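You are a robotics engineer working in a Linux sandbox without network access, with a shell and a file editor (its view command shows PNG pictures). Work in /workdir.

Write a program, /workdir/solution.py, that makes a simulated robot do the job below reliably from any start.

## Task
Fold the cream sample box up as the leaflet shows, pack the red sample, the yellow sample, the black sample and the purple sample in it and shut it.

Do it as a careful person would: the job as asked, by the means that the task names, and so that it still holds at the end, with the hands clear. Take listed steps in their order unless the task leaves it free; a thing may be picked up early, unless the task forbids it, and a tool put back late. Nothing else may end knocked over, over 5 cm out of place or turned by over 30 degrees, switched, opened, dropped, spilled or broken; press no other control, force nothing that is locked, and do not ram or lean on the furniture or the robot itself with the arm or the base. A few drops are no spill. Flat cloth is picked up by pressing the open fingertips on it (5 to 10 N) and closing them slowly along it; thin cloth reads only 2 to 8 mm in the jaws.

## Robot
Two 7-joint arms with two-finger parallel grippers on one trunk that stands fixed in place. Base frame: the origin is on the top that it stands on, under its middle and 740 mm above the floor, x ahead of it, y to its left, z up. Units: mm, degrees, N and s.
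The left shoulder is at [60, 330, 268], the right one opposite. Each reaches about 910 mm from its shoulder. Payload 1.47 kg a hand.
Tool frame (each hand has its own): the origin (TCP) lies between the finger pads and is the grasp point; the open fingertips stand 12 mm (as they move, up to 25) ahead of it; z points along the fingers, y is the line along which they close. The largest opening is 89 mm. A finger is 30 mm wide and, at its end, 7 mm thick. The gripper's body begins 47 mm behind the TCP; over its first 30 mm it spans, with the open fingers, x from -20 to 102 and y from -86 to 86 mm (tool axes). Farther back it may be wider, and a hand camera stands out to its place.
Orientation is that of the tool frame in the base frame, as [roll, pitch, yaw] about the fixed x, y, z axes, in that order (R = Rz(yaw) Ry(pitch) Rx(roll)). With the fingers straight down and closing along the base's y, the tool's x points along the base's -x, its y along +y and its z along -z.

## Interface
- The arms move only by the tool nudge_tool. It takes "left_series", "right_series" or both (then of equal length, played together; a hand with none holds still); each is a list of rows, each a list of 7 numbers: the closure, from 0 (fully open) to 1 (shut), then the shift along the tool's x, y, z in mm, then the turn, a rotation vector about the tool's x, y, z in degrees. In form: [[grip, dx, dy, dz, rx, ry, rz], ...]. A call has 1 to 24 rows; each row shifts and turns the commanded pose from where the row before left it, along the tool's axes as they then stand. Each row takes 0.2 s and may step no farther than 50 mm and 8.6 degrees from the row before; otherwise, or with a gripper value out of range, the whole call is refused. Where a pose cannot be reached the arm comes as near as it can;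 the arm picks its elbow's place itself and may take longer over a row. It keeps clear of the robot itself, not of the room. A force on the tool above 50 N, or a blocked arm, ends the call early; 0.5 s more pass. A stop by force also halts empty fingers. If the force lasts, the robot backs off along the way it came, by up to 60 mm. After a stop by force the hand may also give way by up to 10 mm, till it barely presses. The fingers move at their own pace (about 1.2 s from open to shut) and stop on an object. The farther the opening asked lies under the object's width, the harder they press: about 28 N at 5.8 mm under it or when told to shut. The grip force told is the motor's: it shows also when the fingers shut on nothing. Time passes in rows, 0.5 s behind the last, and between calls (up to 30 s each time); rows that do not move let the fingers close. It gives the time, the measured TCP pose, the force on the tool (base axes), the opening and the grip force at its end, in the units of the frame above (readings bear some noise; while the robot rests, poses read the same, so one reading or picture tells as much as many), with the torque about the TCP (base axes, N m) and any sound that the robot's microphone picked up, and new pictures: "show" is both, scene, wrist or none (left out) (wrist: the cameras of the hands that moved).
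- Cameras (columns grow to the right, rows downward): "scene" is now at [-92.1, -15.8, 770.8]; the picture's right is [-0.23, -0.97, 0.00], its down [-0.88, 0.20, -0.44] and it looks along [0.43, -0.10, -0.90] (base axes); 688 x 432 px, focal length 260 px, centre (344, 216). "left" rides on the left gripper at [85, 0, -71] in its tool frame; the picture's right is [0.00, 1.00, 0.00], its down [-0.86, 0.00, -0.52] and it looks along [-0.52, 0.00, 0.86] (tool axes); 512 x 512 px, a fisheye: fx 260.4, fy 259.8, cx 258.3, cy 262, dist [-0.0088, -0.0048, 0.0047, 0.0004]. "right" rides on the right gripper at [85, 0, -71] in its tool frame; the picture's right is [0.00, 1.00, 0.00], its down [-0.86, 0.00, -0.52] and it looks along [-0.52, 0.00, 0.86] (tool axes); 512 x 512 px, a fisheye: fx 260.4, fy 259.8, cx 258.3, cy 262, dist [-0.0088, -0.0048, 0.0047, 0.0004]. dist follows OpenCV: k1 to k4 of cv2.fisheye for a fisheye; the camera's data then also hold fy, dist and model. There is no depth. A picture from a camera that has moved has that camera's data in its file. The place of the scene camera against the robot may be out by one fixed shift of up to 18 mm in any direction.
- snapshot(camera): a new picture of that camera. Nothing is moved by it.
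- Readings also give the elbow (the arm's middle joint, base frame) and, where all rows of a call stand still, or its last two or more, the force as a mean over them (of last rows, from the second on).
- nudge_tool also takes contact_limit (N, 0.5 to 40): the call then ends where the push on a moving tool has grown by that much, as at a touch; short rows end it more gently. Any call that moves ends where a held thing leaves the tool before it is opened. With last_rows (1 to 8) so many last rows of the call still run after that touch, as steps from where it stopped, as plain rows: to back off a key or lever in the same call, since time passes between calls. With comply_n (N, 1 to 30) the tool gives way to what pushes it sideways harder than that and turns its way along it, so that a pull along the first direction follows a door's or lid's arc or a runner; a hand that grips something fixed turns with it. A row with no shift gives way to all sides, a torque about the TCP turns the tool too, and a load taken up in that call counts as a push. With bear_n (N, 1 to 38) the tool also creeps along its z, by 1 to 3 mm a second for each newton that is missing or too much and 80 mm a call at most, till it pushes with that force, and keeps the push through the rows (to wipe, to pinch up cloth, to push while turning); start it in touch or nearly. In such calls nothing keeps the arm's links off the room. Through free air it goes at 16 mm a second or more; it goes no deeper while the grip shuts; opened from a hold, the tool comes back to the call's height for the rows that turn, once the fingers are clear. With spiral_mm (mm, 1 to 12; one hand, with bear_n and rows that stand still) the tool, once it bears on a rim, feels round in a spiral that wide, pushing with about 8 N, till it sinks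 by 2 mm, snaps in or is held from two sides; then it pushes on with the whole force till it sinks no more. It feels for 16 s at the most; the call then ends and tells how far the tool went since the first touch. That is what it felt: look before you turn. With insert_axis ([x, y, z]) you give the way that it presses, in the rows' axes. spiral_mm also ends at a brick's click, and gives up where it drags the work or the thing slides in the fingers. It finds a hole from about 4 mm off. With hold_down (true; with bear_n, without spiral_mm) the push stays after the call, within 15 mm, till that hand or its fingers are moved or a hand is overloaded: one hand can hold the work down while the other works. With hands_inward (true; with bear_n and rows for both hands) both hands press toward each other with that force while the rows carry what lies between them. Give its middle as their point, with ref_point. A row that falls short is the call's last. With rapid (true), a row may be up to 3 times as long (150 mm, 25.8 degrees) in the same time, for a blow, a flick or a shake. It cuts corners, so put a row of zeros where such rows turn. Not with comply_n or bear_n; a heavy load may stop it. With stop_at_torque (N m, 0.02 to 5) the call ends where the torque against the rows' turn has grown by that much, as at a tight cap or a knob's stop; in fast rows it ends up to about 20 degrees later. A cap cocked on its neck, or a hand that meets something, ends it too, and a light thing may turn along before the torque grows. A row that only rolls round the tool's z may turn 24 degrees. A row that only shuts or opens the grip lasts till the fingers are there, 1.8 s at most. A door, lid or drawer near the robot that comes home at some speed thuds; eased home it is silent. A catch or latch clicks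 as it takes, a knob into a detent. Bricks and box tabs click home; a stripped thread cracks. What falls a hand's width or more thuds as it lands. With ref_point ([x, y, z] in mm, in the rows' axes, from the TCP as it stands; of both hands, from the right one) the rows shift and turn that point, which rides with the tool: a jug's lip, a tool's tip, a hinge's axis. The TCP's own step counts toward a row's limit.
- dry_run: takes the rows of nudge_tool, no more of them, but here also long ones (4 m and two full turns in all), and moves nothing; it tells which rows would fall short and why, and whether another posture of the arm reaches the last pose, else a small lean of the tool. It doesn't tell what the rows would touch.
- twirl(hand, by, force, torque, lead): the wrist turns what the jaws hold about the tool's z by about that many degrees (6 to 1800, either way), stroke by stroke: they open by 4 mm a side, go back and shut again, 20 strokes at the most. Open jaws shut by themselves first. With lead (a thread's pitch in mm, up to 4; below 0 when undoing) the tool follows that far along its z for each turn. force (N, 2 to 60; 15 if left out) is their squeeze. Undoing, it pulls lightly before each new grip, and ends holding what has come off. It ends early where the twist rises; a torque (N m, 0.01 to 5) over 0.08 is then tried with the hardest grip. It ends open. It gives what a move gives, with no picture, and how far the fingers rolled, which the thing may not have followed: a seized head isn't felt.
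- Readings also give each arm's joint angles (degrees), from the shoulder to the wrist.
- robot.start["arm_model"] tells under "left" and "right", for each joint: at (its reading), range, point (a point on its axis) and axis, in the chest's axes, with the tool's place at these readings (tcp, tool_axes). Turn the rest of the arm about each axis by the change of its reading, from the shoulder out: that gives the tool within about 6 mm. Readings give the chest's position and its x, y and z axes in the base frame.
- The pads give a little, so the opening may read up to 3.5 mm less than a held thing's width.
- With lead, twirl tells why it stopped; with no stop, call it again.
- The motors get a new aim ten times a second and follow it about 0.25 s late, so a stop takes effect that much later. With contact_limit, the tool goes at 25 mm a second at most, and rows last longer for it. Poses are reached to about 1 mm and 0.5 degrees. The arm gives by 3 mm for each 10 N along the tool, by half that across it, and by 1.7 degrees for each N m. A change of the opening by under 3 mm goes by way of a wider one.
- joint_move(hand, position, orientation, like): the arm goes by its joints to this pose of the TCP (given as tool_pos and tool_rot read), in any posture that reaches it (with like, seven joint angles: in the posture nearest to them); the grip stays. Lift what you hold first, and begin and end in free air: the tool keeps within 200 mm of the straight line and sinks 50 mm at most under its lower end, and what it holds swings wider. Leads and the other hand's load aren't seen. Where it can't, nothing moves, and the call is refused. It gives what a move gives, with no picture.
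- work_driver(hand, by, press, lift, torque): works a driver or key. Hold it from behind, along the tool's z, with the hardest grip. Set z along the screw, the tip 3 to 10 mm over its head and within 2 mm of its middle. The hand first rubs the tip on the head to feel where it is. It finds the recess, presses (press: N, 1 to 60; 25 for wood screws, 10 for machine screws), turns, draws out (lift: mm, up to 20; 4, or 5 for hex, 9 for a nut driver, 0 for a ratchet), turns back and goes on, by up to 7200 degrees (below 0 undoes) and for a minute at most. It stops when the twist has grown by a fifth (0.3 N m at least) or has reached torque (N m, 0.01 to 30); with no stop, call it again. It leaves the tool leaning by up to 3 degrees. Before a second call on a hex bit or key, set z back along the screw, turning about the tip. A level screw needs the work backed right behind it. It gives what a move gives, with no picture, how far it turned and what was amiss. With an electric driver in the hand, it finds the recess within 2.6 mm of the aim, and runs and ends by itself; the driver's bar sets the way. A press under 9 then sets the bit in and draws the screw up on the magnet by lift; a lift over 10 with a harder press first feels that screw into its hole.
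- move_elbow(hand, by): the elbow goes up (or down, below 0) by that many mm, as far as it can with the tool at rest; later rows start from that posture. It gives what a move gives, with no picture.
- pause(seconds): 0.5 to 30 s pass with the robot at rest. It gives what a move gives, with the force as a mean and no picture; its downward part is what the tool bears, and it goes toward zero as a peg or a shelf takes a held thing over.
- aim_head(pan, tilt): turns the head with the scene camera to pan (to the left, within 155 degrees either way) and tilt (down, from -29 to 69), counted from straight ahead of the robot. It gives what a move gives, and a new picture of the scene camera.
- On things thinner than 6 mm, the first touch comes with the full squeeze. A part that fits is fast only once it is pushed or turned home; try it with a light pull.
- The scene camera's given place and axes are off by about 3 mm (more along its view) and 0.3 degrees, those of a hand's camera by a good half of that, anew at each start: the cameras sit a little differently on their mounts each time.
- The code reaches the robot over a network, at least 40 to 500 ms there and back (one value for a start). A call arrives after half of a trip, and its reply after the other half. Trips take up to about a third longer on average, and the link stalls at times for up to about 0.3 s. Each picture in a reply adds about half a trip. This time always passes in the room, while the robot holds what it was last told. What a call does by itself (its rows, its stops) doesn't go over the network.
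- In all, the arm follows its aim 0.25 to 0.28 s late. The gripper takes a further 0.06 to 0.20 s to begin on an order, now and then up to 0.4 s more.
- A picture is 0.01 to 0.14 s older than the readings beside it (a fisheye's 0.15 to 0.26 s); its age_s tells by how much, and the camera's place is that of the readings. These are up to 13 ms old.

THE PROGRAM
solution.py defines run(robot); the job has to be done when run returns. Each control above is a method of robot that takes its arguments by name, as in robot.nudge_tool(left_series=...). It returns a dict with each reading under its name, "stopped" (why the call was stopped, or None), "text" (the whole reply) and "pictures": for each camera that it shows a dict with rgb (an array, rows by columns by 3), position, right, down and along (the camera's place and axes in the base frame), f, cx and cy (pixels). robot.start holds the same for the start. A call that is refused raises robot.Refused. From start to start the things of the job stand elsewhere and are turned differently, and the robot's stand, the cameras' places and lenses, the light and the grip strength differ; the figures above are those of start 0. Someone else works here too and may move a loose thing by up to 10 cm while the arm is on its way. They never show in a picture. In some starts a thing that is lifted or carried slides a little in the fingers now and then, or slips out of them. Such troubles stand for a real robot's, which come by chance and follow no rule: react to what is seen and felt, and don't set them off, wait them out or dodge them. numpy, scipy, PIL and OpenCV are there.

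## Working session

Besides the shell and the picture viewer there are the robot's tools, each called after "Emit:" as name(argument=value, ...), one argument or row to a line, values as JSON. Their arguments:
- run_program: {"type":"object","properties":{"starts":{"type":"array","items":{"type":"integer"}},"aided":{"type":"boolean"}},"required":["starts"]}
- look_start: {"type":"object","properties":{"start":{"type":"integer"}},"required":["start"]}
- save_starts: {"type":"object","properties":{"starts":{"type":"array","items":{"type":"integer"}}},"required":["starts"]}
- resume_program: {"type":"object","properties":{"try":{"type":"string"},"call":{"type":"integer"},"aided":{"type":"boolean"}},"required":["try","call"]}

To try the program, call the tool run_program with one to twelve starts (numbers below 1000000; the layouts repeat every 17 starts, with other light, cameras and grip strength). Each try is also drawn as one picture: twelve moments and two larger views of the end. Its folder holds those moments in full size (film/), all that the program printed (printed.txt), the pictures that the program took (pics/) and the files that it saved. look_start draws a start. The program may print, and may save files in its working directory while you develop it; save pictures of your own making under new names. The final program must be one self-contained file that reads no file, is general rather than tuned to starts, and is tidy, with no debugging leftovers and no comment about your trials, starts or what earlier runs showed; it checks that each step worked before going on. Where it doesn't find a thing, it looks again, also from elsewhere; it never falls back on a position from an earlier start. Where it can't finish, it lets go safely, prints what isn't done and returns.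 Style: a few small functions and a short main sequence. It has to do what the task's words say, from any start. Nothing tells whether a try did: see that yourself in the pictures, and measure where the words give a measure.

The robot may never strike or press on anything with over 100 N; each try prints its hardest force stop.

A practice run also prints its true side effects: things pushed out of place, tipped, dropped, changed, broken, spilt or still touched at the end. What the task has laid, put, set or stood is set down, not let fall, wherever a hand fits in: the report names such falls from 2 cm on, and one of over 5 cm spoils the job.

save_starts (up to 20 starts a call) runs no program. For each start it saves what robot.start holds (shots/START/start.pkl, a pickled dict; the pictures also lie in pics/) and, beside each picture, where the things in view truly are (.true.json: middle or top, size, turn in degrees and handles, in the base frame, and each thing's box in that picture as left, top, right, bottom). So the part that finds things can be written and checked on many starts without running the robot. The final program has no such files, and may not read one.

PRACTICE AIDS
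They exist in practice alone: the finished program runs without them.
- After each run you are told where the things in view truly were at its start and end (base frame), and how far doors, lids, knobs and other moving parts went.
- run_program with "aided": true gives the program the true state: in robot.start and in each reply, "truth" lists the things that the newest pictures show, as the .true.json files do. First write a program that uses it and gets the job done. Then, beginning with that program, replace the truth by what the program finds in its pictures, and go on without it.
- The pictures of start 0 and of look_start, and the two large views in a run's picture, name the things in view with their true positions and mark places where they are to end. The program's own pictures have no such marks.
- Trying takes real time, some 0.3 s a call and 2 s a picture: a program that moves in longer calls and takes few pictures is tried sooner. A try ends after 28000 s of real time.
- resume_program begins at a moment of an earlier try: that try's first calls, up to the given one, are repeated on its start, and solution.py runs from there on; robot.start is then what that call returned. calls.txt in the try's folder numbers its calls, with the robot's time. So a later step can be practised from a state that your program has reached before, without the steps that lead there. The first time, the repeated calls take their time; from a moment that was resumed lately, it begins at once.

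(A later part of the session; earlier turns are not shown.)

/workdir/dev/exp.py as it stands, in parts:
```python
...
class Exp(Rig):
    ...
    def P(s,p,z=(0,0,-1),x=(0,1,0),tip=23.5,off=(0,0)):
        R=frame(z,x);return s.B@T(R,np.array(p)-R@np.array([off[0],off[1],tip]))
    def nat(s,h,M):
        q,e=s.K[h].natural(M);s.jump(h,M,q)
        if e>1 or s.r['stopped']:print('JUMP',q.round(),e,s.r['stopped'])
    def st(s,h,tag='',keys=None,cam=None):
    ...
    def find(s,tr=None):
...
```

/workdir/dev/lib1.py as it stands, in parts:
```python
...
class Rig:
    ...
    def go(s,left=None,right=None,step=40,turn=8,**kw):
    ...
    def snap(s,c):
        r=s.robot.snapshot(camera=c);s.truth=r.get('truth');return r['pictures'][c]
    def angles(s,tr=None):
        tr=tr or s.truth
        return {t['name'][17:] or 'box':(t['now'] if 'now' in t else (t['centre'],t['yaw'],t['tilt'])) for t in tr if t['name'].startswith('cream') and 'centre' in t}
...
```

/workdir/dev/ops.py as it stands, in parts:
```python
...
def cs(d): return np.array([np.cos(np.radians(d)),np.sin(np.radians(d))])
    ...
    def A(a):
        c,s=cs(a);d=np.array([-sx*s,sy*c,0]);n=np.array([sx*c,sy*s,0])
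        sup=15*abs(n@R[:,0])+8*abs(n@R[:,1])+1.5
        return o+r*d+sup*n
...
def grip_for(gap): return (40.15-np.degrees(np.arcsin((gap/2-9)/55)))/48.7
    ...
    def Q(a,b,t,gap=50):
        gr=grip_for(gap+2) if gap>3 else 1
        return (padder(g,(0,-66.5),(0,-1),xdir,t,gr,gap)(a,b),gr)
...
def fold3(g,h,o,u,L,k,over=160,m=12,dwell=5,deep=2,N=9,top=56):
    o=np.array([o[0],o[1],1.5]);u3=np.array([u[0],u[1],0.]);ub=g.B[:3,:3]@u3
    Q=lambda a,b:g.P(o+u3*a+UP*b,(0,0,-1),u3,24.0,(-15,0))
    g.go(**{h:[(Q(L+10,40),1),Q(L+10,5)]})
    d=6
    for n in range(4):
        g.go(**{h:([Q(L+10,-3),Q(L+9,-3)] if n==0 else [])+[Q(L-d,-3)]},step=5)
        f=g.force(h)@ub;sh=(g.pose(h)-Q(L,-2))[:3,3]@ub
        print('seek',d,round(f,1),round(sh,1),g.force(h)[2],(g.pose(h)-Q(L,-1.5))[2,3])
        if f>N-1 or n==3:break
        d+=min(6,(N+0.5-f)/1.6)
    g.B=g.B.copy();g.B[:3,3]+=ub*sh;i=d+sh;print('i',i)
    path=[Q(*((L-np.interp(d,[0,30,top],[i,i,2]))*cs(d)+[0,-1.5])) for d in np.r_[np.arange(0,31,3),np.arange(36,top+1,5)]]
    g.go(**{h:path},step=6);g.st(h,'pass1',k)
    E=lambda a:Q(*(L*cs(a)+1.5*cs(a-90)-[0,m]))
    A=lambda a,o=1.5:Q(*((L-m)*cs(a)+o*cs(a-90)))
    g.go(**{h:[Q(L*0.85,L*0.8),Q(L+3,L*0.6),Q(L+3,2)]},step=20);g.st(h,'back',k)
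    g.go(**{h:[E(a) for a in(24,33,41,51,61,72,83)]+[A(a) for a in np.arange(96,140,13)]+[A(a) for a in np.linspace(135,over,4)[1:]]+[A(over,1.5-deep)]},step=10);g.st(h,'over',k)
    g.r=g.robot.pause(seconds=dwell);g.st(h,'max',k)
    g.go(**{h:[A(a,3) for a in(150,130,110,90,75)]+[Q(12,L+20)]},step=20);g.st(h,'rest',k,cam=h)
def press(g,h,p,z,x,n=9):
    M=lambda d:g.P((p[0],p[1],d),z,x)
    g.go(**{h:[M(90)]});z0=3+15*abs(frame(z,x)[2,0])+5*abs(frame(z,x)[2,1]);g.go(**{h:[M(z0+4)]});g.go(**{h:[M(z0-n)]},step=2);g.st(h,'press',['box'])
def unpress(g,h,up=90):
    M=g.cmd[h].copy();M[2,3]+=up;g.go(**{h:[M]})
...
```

Emit:
resume_program(
  try="067_start7",
  call=415,
  aided=true,
)

```text
start 7: the program ran to its end; ended at 781 s after 24 calls; force stops 0; side effects: sample box lid is still touched; picture: runs/068_start7/film.png
truly, at the start (base frame, mm): cream sample box middle [163.0, 130.0, 2.0], turned -98.0 degrees; red sample middle [189.0, -238.0, 18.0], turned -11.0 degrees; cream sample box inside top [165.0, 130.0, 3.0], turned -98.0 degrees; yellow sample middle [264.0, -252.0, 18.0], turned -11.0 degrees; black sample middle [203.0, -163.0, 18.0], turned -11.0 degrees; purple sample middle [278.0, -177.0, 18.0], turned -11.0 degrees; blue work t-shirt middle [592.0, -533.0, 48.0], its own corners (two of the hem, then the upper outer ends) [[498.0, -541.0, 8.0], [602.0, -513.0, 6.0], [512.0, -662.0, 16.0], [523.0, -473.0, 5.0]], the middle of its top edge [703.0, -565.0, 8.0], 12% lying open; cream sample box lid flap middle [413.0, 94.0, 2.0], turned to 0.0 degrees (shut 90.0, open 0.0); cream sample box right lid wing middle [324.0, 8.0, 2.0], turned to 0.0 degrees (shut 90.0, open 0.0); cream sample box lid middle [335.0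, 106.0, 2.0], turned to -0.0 degrees (shut 90.0, open 0.0); white laundry tub middle [600.0, -555.0, 45.0], turned -90.0 degrees; cream sample box left lid wing middle [351.0, 203.0, 2.0], turned to 0.0 degrees (shut 90.0, open 0.0); cream sample box right back ear middle [236.0, 10.0, 2.0], turned to 0.0 degrees (shut 90.0, open 0.0); cream sample box back wall middle [252.0, 118.0, 2.0], turned to -0.0 degrees (shut 90.0, open 0.0); cream sample box left back ear middle [266.0, 225.0, 2.0], turned to 0.0 degrees (shut 90.0, open 0.0); folded blue work t-shirt middle [189.0, -564.0, 29.0], turned -89.0 degrees
truly, at the end (base frame, mm): cream sample box middle [301.0, 55.0, 2.0], turned -114.0 degrees; red sample middle [189.0, -238.0, 18.0], turned -11.0 degrees; cream sample box inside top [303.0, 54.0, 3.0], turned -114.0 degrees; yellow sample middle [264.0, -252.0, 18.0], turned -11.0 degrees; black sample middle [203.0, -163.0, 18.0], turned -11.0 degrees; purple sample middle [278.0, -177.0, 18.0], turned -11.0 degrees; cream sample box wall top middle [243.0, 80.0, 47.0], turned to 83.8 degrees (shut 90.0, open 0.0); cream sample box lid middle [306.0, 53.0, 52.0], turned to 84.1 degrees (shut 90.0, open 0.0); cream sample box left front ear middle [266.0, 134.0, 25.0], turned to 89.6 degrees (shut 90.0, open 0.0); cream sample box front wall middle [240.0, 82.0, 24.0], turned to 89.4 degrees (shut 90.0, open 0.0); cream sample box lid flap middle [250.0, 77.0, 40.0], turned to 98.0 degrees (shut 90.0, open 0.0); cream sample box inner wall middle [247.0, 79.0, 25.0], turned to 95.3 degrees (shut 90.0, open 0.0); cream sample box back wall middle [362.0, 28.0, 24.0], turned to 90.6 degrees (shut 90.0, open 0.0); cream sample box right back ear middle [334.0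, -26.0, 24.0], turned to 92.2 degrees (shut 90.0, open 0.0); cream sample box right lid wing middle [269.0, -21.0, 36.0], turned to 87.3 degrees (shut 90.0, open 0.0); cream sample box left back ear middle [383.0, 86.0, 24.0], turned to 91.3 degrees (shut 90.0, open 0.0)
truly, parts that move: cream sample box lid flap turns from 90 (shut) to 0 (open) degrees: 0 at the start, 0 to 98.9 on the way, 98 at the end; cream sample box right lid wing turns from 90 (shut) to 0 (open) degrees: 0 at the start, 0 to 90.2 on the way, 87.3 at the end; cream sample box lid turns from 90 (shut) to 0 (open) degrees: -0 at the start, -2.6 to 84.1 on the way, 84.1 at the end; cream sample box left lid wing turns from 90 (shut) to 0 (open) degrees: 0 at the start, 0 to 89 on the way, 89 at the end; cream sample box right back ear turns from 90 (shut) to 0 (open) degrees: 0 at the start, 0 to 92.3 on the way, 92.2 at the end; cream sample box back wall turns from 90 (shut) to 0 (open) degrees: -0 at the start, -0 to 90.6 on the way, 90.6 at the end; cream sample box left back ear turns from 90 (shut) to 0 (open) degrees: 0 at the start, 0 to 91.3 on the way, 91.3 at the end; cream sample box inner wall turns from 90 (shut) to 0 (open) degrees: 95.2 at the start, 95.2 to 95.3 on the way, 95.3 at the end
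stop l [-45.7 -81.5  21.7] e [0. 0. 0.] F [ 0.1  0.1 -0.2] {'box': ([315.0, 63.0, 2.0], -97.0, 0), 'left front ear': 89.6, 'wall top': 83.8, 'front wall': 89.4, 'inner wall': 95.2, 'left side': 88.8, 'lid flap': 97.9, 'left back ear': 91.1, 'right side': 88.9, 'right lid wing': 85.9, 'back wall': 44.2} 
50/55 r [ 28.9 184.  120.5] e [0. 0. 0.] F [ 0.  -0.3  0.7] lbe=91.1 llw=89.0 l=1.0 lf=97.9 rlw=85.9 
60/70 r [ 30.4 147.1 138.5] e [0. 0. 0.] F [ 0.  -0.2  0.1] lbe=91.1 llw=89.0 l=2.3 lf=97.9 rlw=85.9 
68/85 r [ 29.6 110.4 148.6] e [0. 0. 0.] F [1.6 0.8 0. ] lbe=91.1 llw=89.0 l=4.1 lf=97.9 rlw=85.9 
slide r [ 29.8  95.9 104.2] e [0. 0. 0.] F [-0.3  0.7  0.8] bw=78.7 llw=89.0 l=4.7 lf=97.9 rlw=85.9 
80/110 r [ 29.7  70.1 101.7] e [0. 0. 0.] F [0.5 0.6 0.3] bw=89.5 llw=89.0 l=5.2 lf=97.9 rlw=85.9 
[-0.3, -0.3, 0.0]
88/125 r [30.6 50.6 96.5] e [0.6 0.7 0.7] F [1.4 1.3 1.9] bw=90.6 llw=89.0 l=21.1 lf=97.9 rlw=85.9 
[-1.3, 1.0, 0.3]
92/140 r [30.8 35.2 85.8] e [0.8 0.2 0.3] F [-0.1  1.5  1.4] bw=90.6 llw=89.0 l=39.4 lf=97.9 rbe=92.2 rlw=85.9 
[-1.2, 1.6, 1.4]
93/150 r [30.8 28.2 78.2] e [0.8 0.3 1.2] F [-0.2  1.1  1.8] bw=90.6 llw=89.0 l=50.5 lf=97.9 rbe=92.2 rlw=85.9 
[-0.8, 0.9, 0.3]
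93/160 r [29.8 24.2 68.6] e [-0.1  0.9  0.9] F [-0.3  0.6  3.4] bw=90.6 lbe=91.3 l=62.8 lf=97.9 rbe=92.2 rlw=86.6 
[-0.8, -0.3, 1.4]
93/170 r [30.1 20.9 58.5] e [0.2 0.6 0.9] F [-1.3 -0.5  2. ] bw=90.6 lbe=91.3 l=75.4 lf=98.0 rbe=92.2 rlw=87.0 
[0.5, -0.5, 0.2]
93/177 r [29.8 19.8 51.7] e [-0.1  0.5  1.3] F [-0.6  0.8  3.2] bw=90.6 lbe=91.3 l=84.1 lf=98.0 rbe=92.2 rlw=87.3 
[-0.2, 0.8, 0.4]
```

```bash
cd /workdir/dev; cp t1.py t_close.py; cat > t1.py <<'E'
def run(robot):
    g=Exp(robot);g.snap('scene');g.find(g.truth);P=g.P;X=(1,0,0);Y=(0,1,0);h='right'
    g.grip['right']=1;g.grip['left']=1;k=['lid','back']
    for d in(3,3,2,2):
        M=g.cmd[h].copy();M[2,3]-=d;g.go(right=[M],step=2);g.st(h,'press',k,cam='scene')
    g.r=g.robot.pause(seconds=5);g.st(h,'max',k)
    for d in(5,5,10,60):
        M=g.cmd[h].copy();M[2,3]+=d;g.go(right=[M],step=5 if d<20 else 30);g.st(h,'up',k)
    M=g.cmd['left'].copy();M[:3,3]+=g.B[:3,:3]@[0,-10,0];M2=M.copy();M2[:3,3]+=[0,80,120];g.go(left=[M,M2])
    g.r=g.robot.pause(seconds=10);g.A('end')
E
./mk
```

```text
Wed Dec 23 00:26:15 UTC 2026
```

Emit:
resume_program(
  try="068_start7",
  call=439,
  aided=true,
)

```text
start 7: the program ran to its end; ended at 810 s after 17 calls; force stops 0; side effects: sample box lid is still touched; picture: runs/069_start7/film.png
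truly, at the start (base frame, mm): cream sample box middle [163.0, 130.0, 2.0], turned -98.0 degrees; red sample middle [189.0, -238.0, 18.0], turned -11.0 degrees; cream sample box inside top [165.0, 130.0, 3.0], turned -98.0 degrees; yellow sample middle [264.0, -252.0, 18.0], turned -11.0 degrees; black sample middle [203.0, -163.0, 18.0], turned -11.0 degrees; purple sample middle [278.0, -177.0, 18.0], turned -11.0 degrees; blue work t-shirt middle [592.0, -533.0, 48.0], its own corners (two of the hem, then the upper outer ends) [[498.0, -541.0, 8.0], [602.0, -513.0, 6.0], [512.0, -662.0, 16.0], [523.0, -473.0, 5.0]], the middle of its top edge [703.0, -565.0, 8.0], 12% lying open; cream sample box lid flap middle [413.0, 94.0, 2.0], turned to 0.0 degrees (shut 90.0, open 0.0); cream sample box right lid wing middle [324.0, 8.0, 2.0], turned to 0.0 degrees (shut 90.0, open 0.0); cream sample box lid middle [335.0, 106.0, 2.0], turned to -0.0 degrees (shut 90.0, open 0.0); white laundry tub middle [600.0, -555.0, 45.0], turned -90.0 degrees; cream sample box left lid wing middle [351.0, 203.0, 2.0], turned to 0.0 degrees (shut 90.0, open 0.0); cream sample box right back ear middle [236.0, 10.0, 2.0], turned to 0.0 degrees (shut 90.0, open 0.0); cream sample box back wall middle [252.0, 118.0, 2.0], turned to -0.0 degrees (shut 90.0, open 0.0); cream sample box left back ear middle [266.0, 225.0, 2.0], turned to 0.0 degrees (shut 90.0, open 0.0); folded blue work t-shirt middle [189.0, -564.0, 29.0], turned -89.0 degrees
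truly, at the end (base frame, mm): cream sample box middle [298.0, 55.0, 2.0], turned -115.0 degrees; red sample middle [189.0, -238.0, 18.0], turned -11.0 degrees; cream sample box inside top [300.0, 54.0, 3.0], turned -115.0 degrees; yellow sample middle [264.0, -252.0, 18.0], turned -11.0 degrees; black sample middle [203.0, -163.0, 18.0], turned -11.0 degrees; purple sample middle [278.0, -177.0, 18.0], turned -11.0 degrees; cream sample box lid flap middle [292.0, 58.0, 126.0], turned to 97.9 degrees (shut 90.0, open 0.0); cream sample box lid middle [338.0, 36.0, 92.0], turned to 59.7 degrees (shut 90.0, open 0.0); cream sample box right lid wing middle [290.0, -33.0, 83.0], turned to 86.0 degrees (shut 90.0, open 0.0); cream sample box left lid wing middle [360.0, 117.0, 83.0], turned to 89.0 degrees (shut 90.0, open 0.0); cream sample box back wall middle [366.0, 23.0, 23.0], turned to 69.1 degrees (shut 90.0, open 0.0); cream sample box right back ear middle [331.0, -28.0, 24.0], turned to 88.1 degrees (shut 90.0, open 0.0); cream sample box left back ear middle [382.0, 83.0, 24.0], turned to 88.7 degrees (shut 90.0, open 0.0); cream sample box wall top middle [241.0, 82.0, 47.0], turned to 83.7 degrees (shut 90.0, open 0.0); cream sample box right side middle [262.0, -24.0, 24.0], turned to 89.7 degrees (shut 90.0, open 0.0); cream sample box inner wall middle [244.0, 80.0, 25.0], turned to 95.3 degrees (shut 90.0, open 0.0)
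truly, parts that move: cream sample box lid flap turns from 90 (shut) to 0 (open) degrees: 0 at the start, 0 to 98 on the way, 97.9 at the end; cream sample box right lid wing turns from 90 (shut) to 0 (open) degrees: 0 at the start, 0 to 87.6 on the way, 86 at the end; cream sample box lid turns from 90 (shut) to 0 (open) degrees: -0 at the start, -0 to 93.8 on the way, 59.7 at the end; cream sample box left lid wing turns from 90 (shut) to 0 (open) degrees: 0 at the start, 0 to 89 on the way, 89 at the end; cream sample box right back ear turns from 90 (shut) to 0 (open) degrees: 0 at the start, 0 to 92.3 on the way, 88.1 at the end; cream sample box back wall turns from 90 (shut) to 0 (open) degrees: -0 at the start, -0 to 90.6 on the way, 69.1 at the end; cream sample box left back ear turns from 90 (shut) to 0 (open) degrees: 0 at the start, 0 to 91.3 on the way, 88.7 at the end; cream sample box wall top turns from 90 (shut) to 0 (open) degrees: 83.8 at the start, 83.7 to 83.8 on the way, 83.7 at the end
press r [10.6 36.1 50.3] e [-0.1  0.6  1.5] F [ 0.5 -0.9  7.1] bw=89.6 lbe=91.0 l=88.5 lf=98.0 rbe=92.0 rlw=87.4 
press r [10.5 36.1 49.6] e [-0.2  0.5  3.8] F [ 2.3 -0.1 11.2] bw=89.6 lbe=91.0 l=90.4 lf=98.0 rbe=91.9 rlw=87.4 
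press r [10.3 36.1 48.9] e [-0.5  0.6  5.1] F [ 4.  -0.7 14.1] bw=89.6 lbe=90.8 l=92.8 lf=98.0 rbe=91.8 rlw=87.6 
press r [ 9.9 36.2 48.4] e [-0.8  0.6  6.6] F [ 3.1 -0.5 16.9] bw=89.6 lbe=90.8 l=93.7 lf=97.9 rbe=91.8 rlw=87.6 
max r [ 9.  36.6 48.2] e [-1.6  0.9  6.4] F [ 1.5 -0.7 15.2] bw=89.5 lbe=90.6 l=93.8 lf=97.9 rbe=91.6 rlw=87.6 
up r [ 9.1 36.5 48.5] e [-1.6  0.9  1.7] F [-2.6  0.5  6.8] bw=89.5 lbe=90.6 l=93.8 lf=97.9 rbe=91.6 rlw=87.6 
up r [11.5 35.6 51.2] e [0. 0. 0.] F [-0.1  0.5  1.4] bw=89.6 lbe=90.6 l=86.3 lf=97.9 rbe=91.6 rlw=87.6 
up r [11.7 35.  59.8] e [ 0.2 -0.5 -1.4] F [1.5 1.2 0.4] bw=85.9 lbe=90.6 l=80.1 lf=97.9 rbe=90.5 rlw=87.5 
up r [ 10.8  35.8 120.4] e [0. 0. 0.] F [0.2 0.6 0.1] bw=69.7 llw=89.0 l=59.7 lf=97.9 rbe=88.2 rlw=86.1 
end ([298.0, 55.0, 2.0], -115.0, 0) bw=69 iw=95 lbe=89 llw=89 l=60 lf=98 rbe=88 rlw=86 rs=90 wt=84
```

```bash
cd /workdir/dev
cat >> ops.py <<'E'
def backwall(g,h,sx):
    k=['lid','back w'];P=g.P
    def W(be,d=0,a=70,s=21,psi=40):
        p=np.array([66.5,1.5])+(45.1+a-be/90)*cs(be)+s*cs(be+90);th=be*0.82;ax=cs(th+90-psi);p=p+d*ax
        return P((82.3*sx,p[0],p[1]),(0,-ax[0],-ax[1]),(0,*cs(th-psi)),20)
    G=grip_for(30)
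    g.nat(h,W(0,80));g.go(**{h:[(W(0,40),G),W(0,0)]},step=20);g.go(**{h:[(None,1)]});g.st(h,'pinch',k)
    g.go(**{h:[W(x) for x in np.linspace(0,91,14)[1:]]},step=16)
    g.r=g.robot.pause(seconds=3);g.st(h,'max',k)
    g.go(**{h:[W(80),W(68),W(58),W(48)]},step=25)
    g.go(**{h:[(None,G)]});g.go(**{h:[W(48,60)]},step=20);g.st(h,'rest',k,cam='scene')
E
cat > t1.py <<'E'
def run(robot):
    g=Exp(robot);g.snap('scene');g.find(g.truth);P=g.P;X=(1,0,0);Y=(0,1,0);h='right'
    g.grip['right']=1;g.grip['left']=1;Z=(0,0.25,-1)
    g.go(left=[P((-60,135,100),(0.15,-0.1,-1),(-1,0,0))]);press(g,'left',(0,148),Z,(-1,0,0),10)
    g.find();g.nat(h,P((0,297,70),(0,0,-1),Y))
    fold3(g,h,(0,234.1),(0,1),37.5,['lid'],over=103,m=12,dwell=3,deep=0)
    if g.angles().get('lid flap',0)<30:return
    unpress(g,'left');g.nat('left',P((-145,188,110),(0,0,-1),(-1,0,0)))
    Z=(-0.15,0,-1)
    g.go(right=[P((0,260,100),(0,0,-1),Y)]);g.nat('right',P((35,185,100),Z,X));press(g,'right',(35,185),Z,X,10)
    g.snap('scene');g.find(g.truth)
    fold3(g,'left',(-82,188),(-1,0),37.5,['lid'],over=151,deep=1,m=14)
    unpress(g,'right');g.go(right=[P((100,230,130),(0,0,-1),X)]);g.go(left=[P((-110,150,120),(0,0,-1),(-1,0,0))])
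    press(g,'left',(-30,-14),(0.25,0.05,-1),(-1,0,0),6);g.snap('scene');g.find(g.truth)
    backwall(g,h,1)
    g.go(right=[(P((100,240,220),(0,0,-1),Y),1)])
    M=g.cmd['left'].copy();M[0,3]+=60;g.go(left=[M],step=8);g.st('left','drag',['box'])
    unpress(g,'left');g.A('end')
E
python3 - <<'E'
s=open('ops.py').read()
a="g.go(**{h:[E(a) for a in(24,33,41,51,61,72,83)]+[A(a) for a in np.arange(96,140,13)]+[A(a) for a in np.linspace(135,over,4)[1:]]+[A(over,1.5-deep)]},step=10);g.st(h,'over',k)\n    g.r=g.robot.pause(seconds=dwell);g.st(h,'max',k)\n    g.go(**{h:[A(a,3) for a in(150,130,110,90,75)]+[Q(12,L+20)]},step=20);g.st(h,'rest',k,cam=h)"
b="g.go(**{h:[E(a) for a in(24,33,41,51,61,72,83)]+[A(a) for a in np.arange(96,over,12)]+[A(over,1.5-deep)]},step=10);g.st(h,'over',k)\n    g.r=g.robot.pause(seconds=dwell);g.st(h,'max',k)\n    g.go(**{h:[A(a,3) for a in np.linspace(over,0.6*over-15,5)[1:]]+[Q(L*0.8,L+20)]},step=20);g.st(h,'rest',k,cam=h)"
assert s.count(a)==1
open('ops.py','w').write(s.replace(a,b))
E
./mk
```

```text
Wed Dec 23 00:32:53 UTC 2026
```

Emit:
resume_program(
  try="055_start7",
  call=330,
  aided=true,
)

```text
start 7: the program ran to its end; ended at 614 s after 14 calls; force stops 0; side effects: sample box lid is still touched; picture: runs/070_start7/film.png
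truly, at the start (base frame, mm): cream sample box middle [163.0, 130.0, 2.0], turned -98.0 degrees; red sample middle [189.0, -238.0, 18.0], turned -11.0 degrees; cream sample box inside top [165.0, 130.0, 3.0], turned -98.0 degrees; yellow sample middle [264.0, -252.0, 18.0], turned -11.0 degrees; black sample middle [203.0, -163.0, 18.0], turned -11.0 degrees; purple sample middle [278.0, -177.0, 18.0], turned -11.0 degrees; blue work t-shirt middle [592.0, -533.0, 48.0], its own corners (two of the hem, then the upper outer ends) [[498.0, -541.0, 8.0], [602.0, -513.0, 6.0], [512.0, -662.0, 16.0], [523.0, -473.0, 5.0]], the middle of its top edge [703.0, -565.0, 8.0], 12% lying open; cream sample box lid flap middle [413.0, 94.0, 2.0], turned to 0.0 degrees (shut 90.0, open 0.0); cream sample box right lid wing middle [324.0, 8.0, 2.0], turned to 0.0 degrees (shut 90.0, open 0.0); cream sample box lid middle [335.0, 106.0, 2.0], turned to -0.0 degrees (shut 90.0, open 0.0); white laundry tub middle [600.0, -555.0, 45.0], turned -90.0 degrees; cream sample box left lid wing middle [351.0, 203.0, 2.0], turned to 0.0 degrees (shut 90.0, open 0.0); cream sample box right back ear middle [236.0, 10.0, 2.0], turned to 0.0 degrees (shut 90.0, open 0.0); cream sample box back wall middle [252.0, 118.0, 2.0], turned to -0.0 degrees (shut 90.0, open 0.0); cream sample box left back ear middle [266.0, 225.0, 2.0], turned to 0.0 degrees (shut 90.0, open 0.0); folded blue work t-shirt middle [189.0, -564.0, 29.0], turned -89.0 degrees
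truly, at the end (base frame, mm): cream sample box middle [304.0, 62.0, 2.0], turned -97.0 degrees; red sample middle [189.0, -238.0, 18.0], turned -11.0 degrees; cream sample box inside top [306.0, 62.0, 3.0], turned -97.0 degrees; yellow sample middle [264.0, -252.0, 18.0], turned -11.0 degrees; black sample middle [203.0, -163.0, 18.0], turned -11.0 degrees; purple sample middle [278.0, -177.0, 18.0], turned -11.0 degrees; cream sample box lid middle [476.0, 42.0, 1.0], turned to 0.1 degrees (shut 90.0, open 0.0); cream sample box back wall middle [393.0, 52.0, 2.0], turned to -0.1 degrees (shut 90.0, open 0.0); cream sample box lid flap middle [555.0, 33.0, 3.0], turned to 5.4 degrees (shut 90.0, open 0.0); cream sample box right lid wing middle [469.0, -41.0, 18.0], turned to 85.9 degrees (shut 90.0, open 0.0); cream sample box left back ear middle [374.0, 116.0, 24.0], turned to 91.2 degrees (shut 90.0, open 0.0); cream sample box right back ear middle [359.0, -6.0, 24.0], turned to 92.4 degrees (shut 90.0, open 0.0); cream sample box left lid wing middle [491.0, 140.0, 2.0], turned to 0.5 degrees (shut 90.0, open 0.0); cream sample box left side middle [314.0, 149.0, 24.0], turned to 88.9 degrees (shut 90.0, open 0.0); cream sample box right side middle [294.0, -24.0, 24.0], turned to 88.9 degrees (shut 90.0, open 0.0); cream sample box inner wall middle [245.0, 70.0, 25.0], turned to 95.0 degrees (shut 90.0, open 0.0)
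truly, parts that move: cream sample box lid flap turns from 90 (shut) to 0 (open) degrees: 0 at the start, 0 to 5.4 on the way, 5.4 at the end; cream sample box right lid wing turns from 90 (shut) to 0 (open) degrees: 0 at the start, 0 to 85.9 on the way, 85.9 at the end; cream sample box lid turns from 90 (shut) to 0 (open) degrees: -0 at the start, -0 to 0.2 on the way, 0.1 at the end; cream sample box left lid wing turns from 90 (shut) to 0 (open) degrees: 0 at the start, 0 to 0.6 on the way, 0.5 at the end; cream sample box right back ear turns from 90 (shut) to 0 (open) degrees: 0 at the start, 0 to 92.4 on the way, 92.4 at the end; cream sample box back wall turns from 90 (shut) to 0 (open) degrees: -0 at the start, -0.2 to -0 on the way, -0.1 at the end; cream sample box left back ear turns from 90 (shut) to 0 (open) degrees: 0 at the start, 0 to 91.2 on the way, 91.2 at the end; cream sample box left side turns from 90 (shut) to 0 (open) degrees: 88.9 at the start, 88.9 to 88.9 on the way, 88.9 at the end
press l [  0.7 149.9   3.6] e [0.7 1.7 9.4] F [-4.4 -4.5 18.4] b=([305.0, 63.0, 2.0], -96.0, 0) 
seek 6 9.2 -0.7 0.0 1.5
i 5.312847778851641
pass1 r [ -0.9 268.5  30.3] e [0. 0. 0.] F [-0.8  0.6  0.5] llw=0.5 l=0.1 lf=3.2 rlw=85.9 
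back r [  0.4 290.2   5.1] e [0. 0. 0.] F [-0.3  1.3  0.8] llw=0.5 l=0.1 lf=3.2 rlw=85.9 
over r [  0.3 243.8  27.1] e [0. 0. 0.] F [ 0.  -0.2  0. ] llw=0.5 l=0.1 lf=5.4 rlw=85.9 
max r [  0.2 244.   27.1] e [-0.1  0.2  0. ] F [-0.2  0.1  0.5] llw=0.5 l=0.1 lf=5.4 rlw=85.9 
rest r [ -0.4 280.6  59.7] e [0. 0. 0.] F [ 0.1  0.3 -0.3] llw=0.5 l=0.1 lf=5.4 rlw=85.9
```

```bash
cd /workdir/dev; ls -la
```

```text
total 72
drwxr-xr-x 2 agent agent  4096 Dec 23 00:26 .
drwxr-xr-x 7 agent agent  4096 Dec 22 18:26 ..
-rw-r--r-- 1 agent agent  3163 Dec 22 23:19 exp.py
-rw-r--r-- 1 agent agent  1603 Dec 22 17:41 lib0.py
-rw-r--r-- 1 agent agent  3200 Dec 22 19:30 lib1.py
-rw-r--r-- 1 agent agent  1582 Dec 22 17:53 lib2.py
-rwxr-xr-x 1 agent agent   107 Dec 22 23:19 mk
-rw-r--r-- 1 agent agent  1499 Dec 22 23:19 model.py
-rw-r--r-- 1 agent agent 15364 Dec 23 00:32 ops.py
-rw-r--r-- 1 agent agent  1119 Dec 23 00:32 t1.py
-rw-r--r-- 1 agent agent  1067 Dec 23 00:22 t_backwall.py
-rw-r--r-- 1 agent agent  1008 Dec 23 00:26 t_close.py
-rw-r--r-- 1 agent agent  1082 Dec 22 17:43 util.py
```

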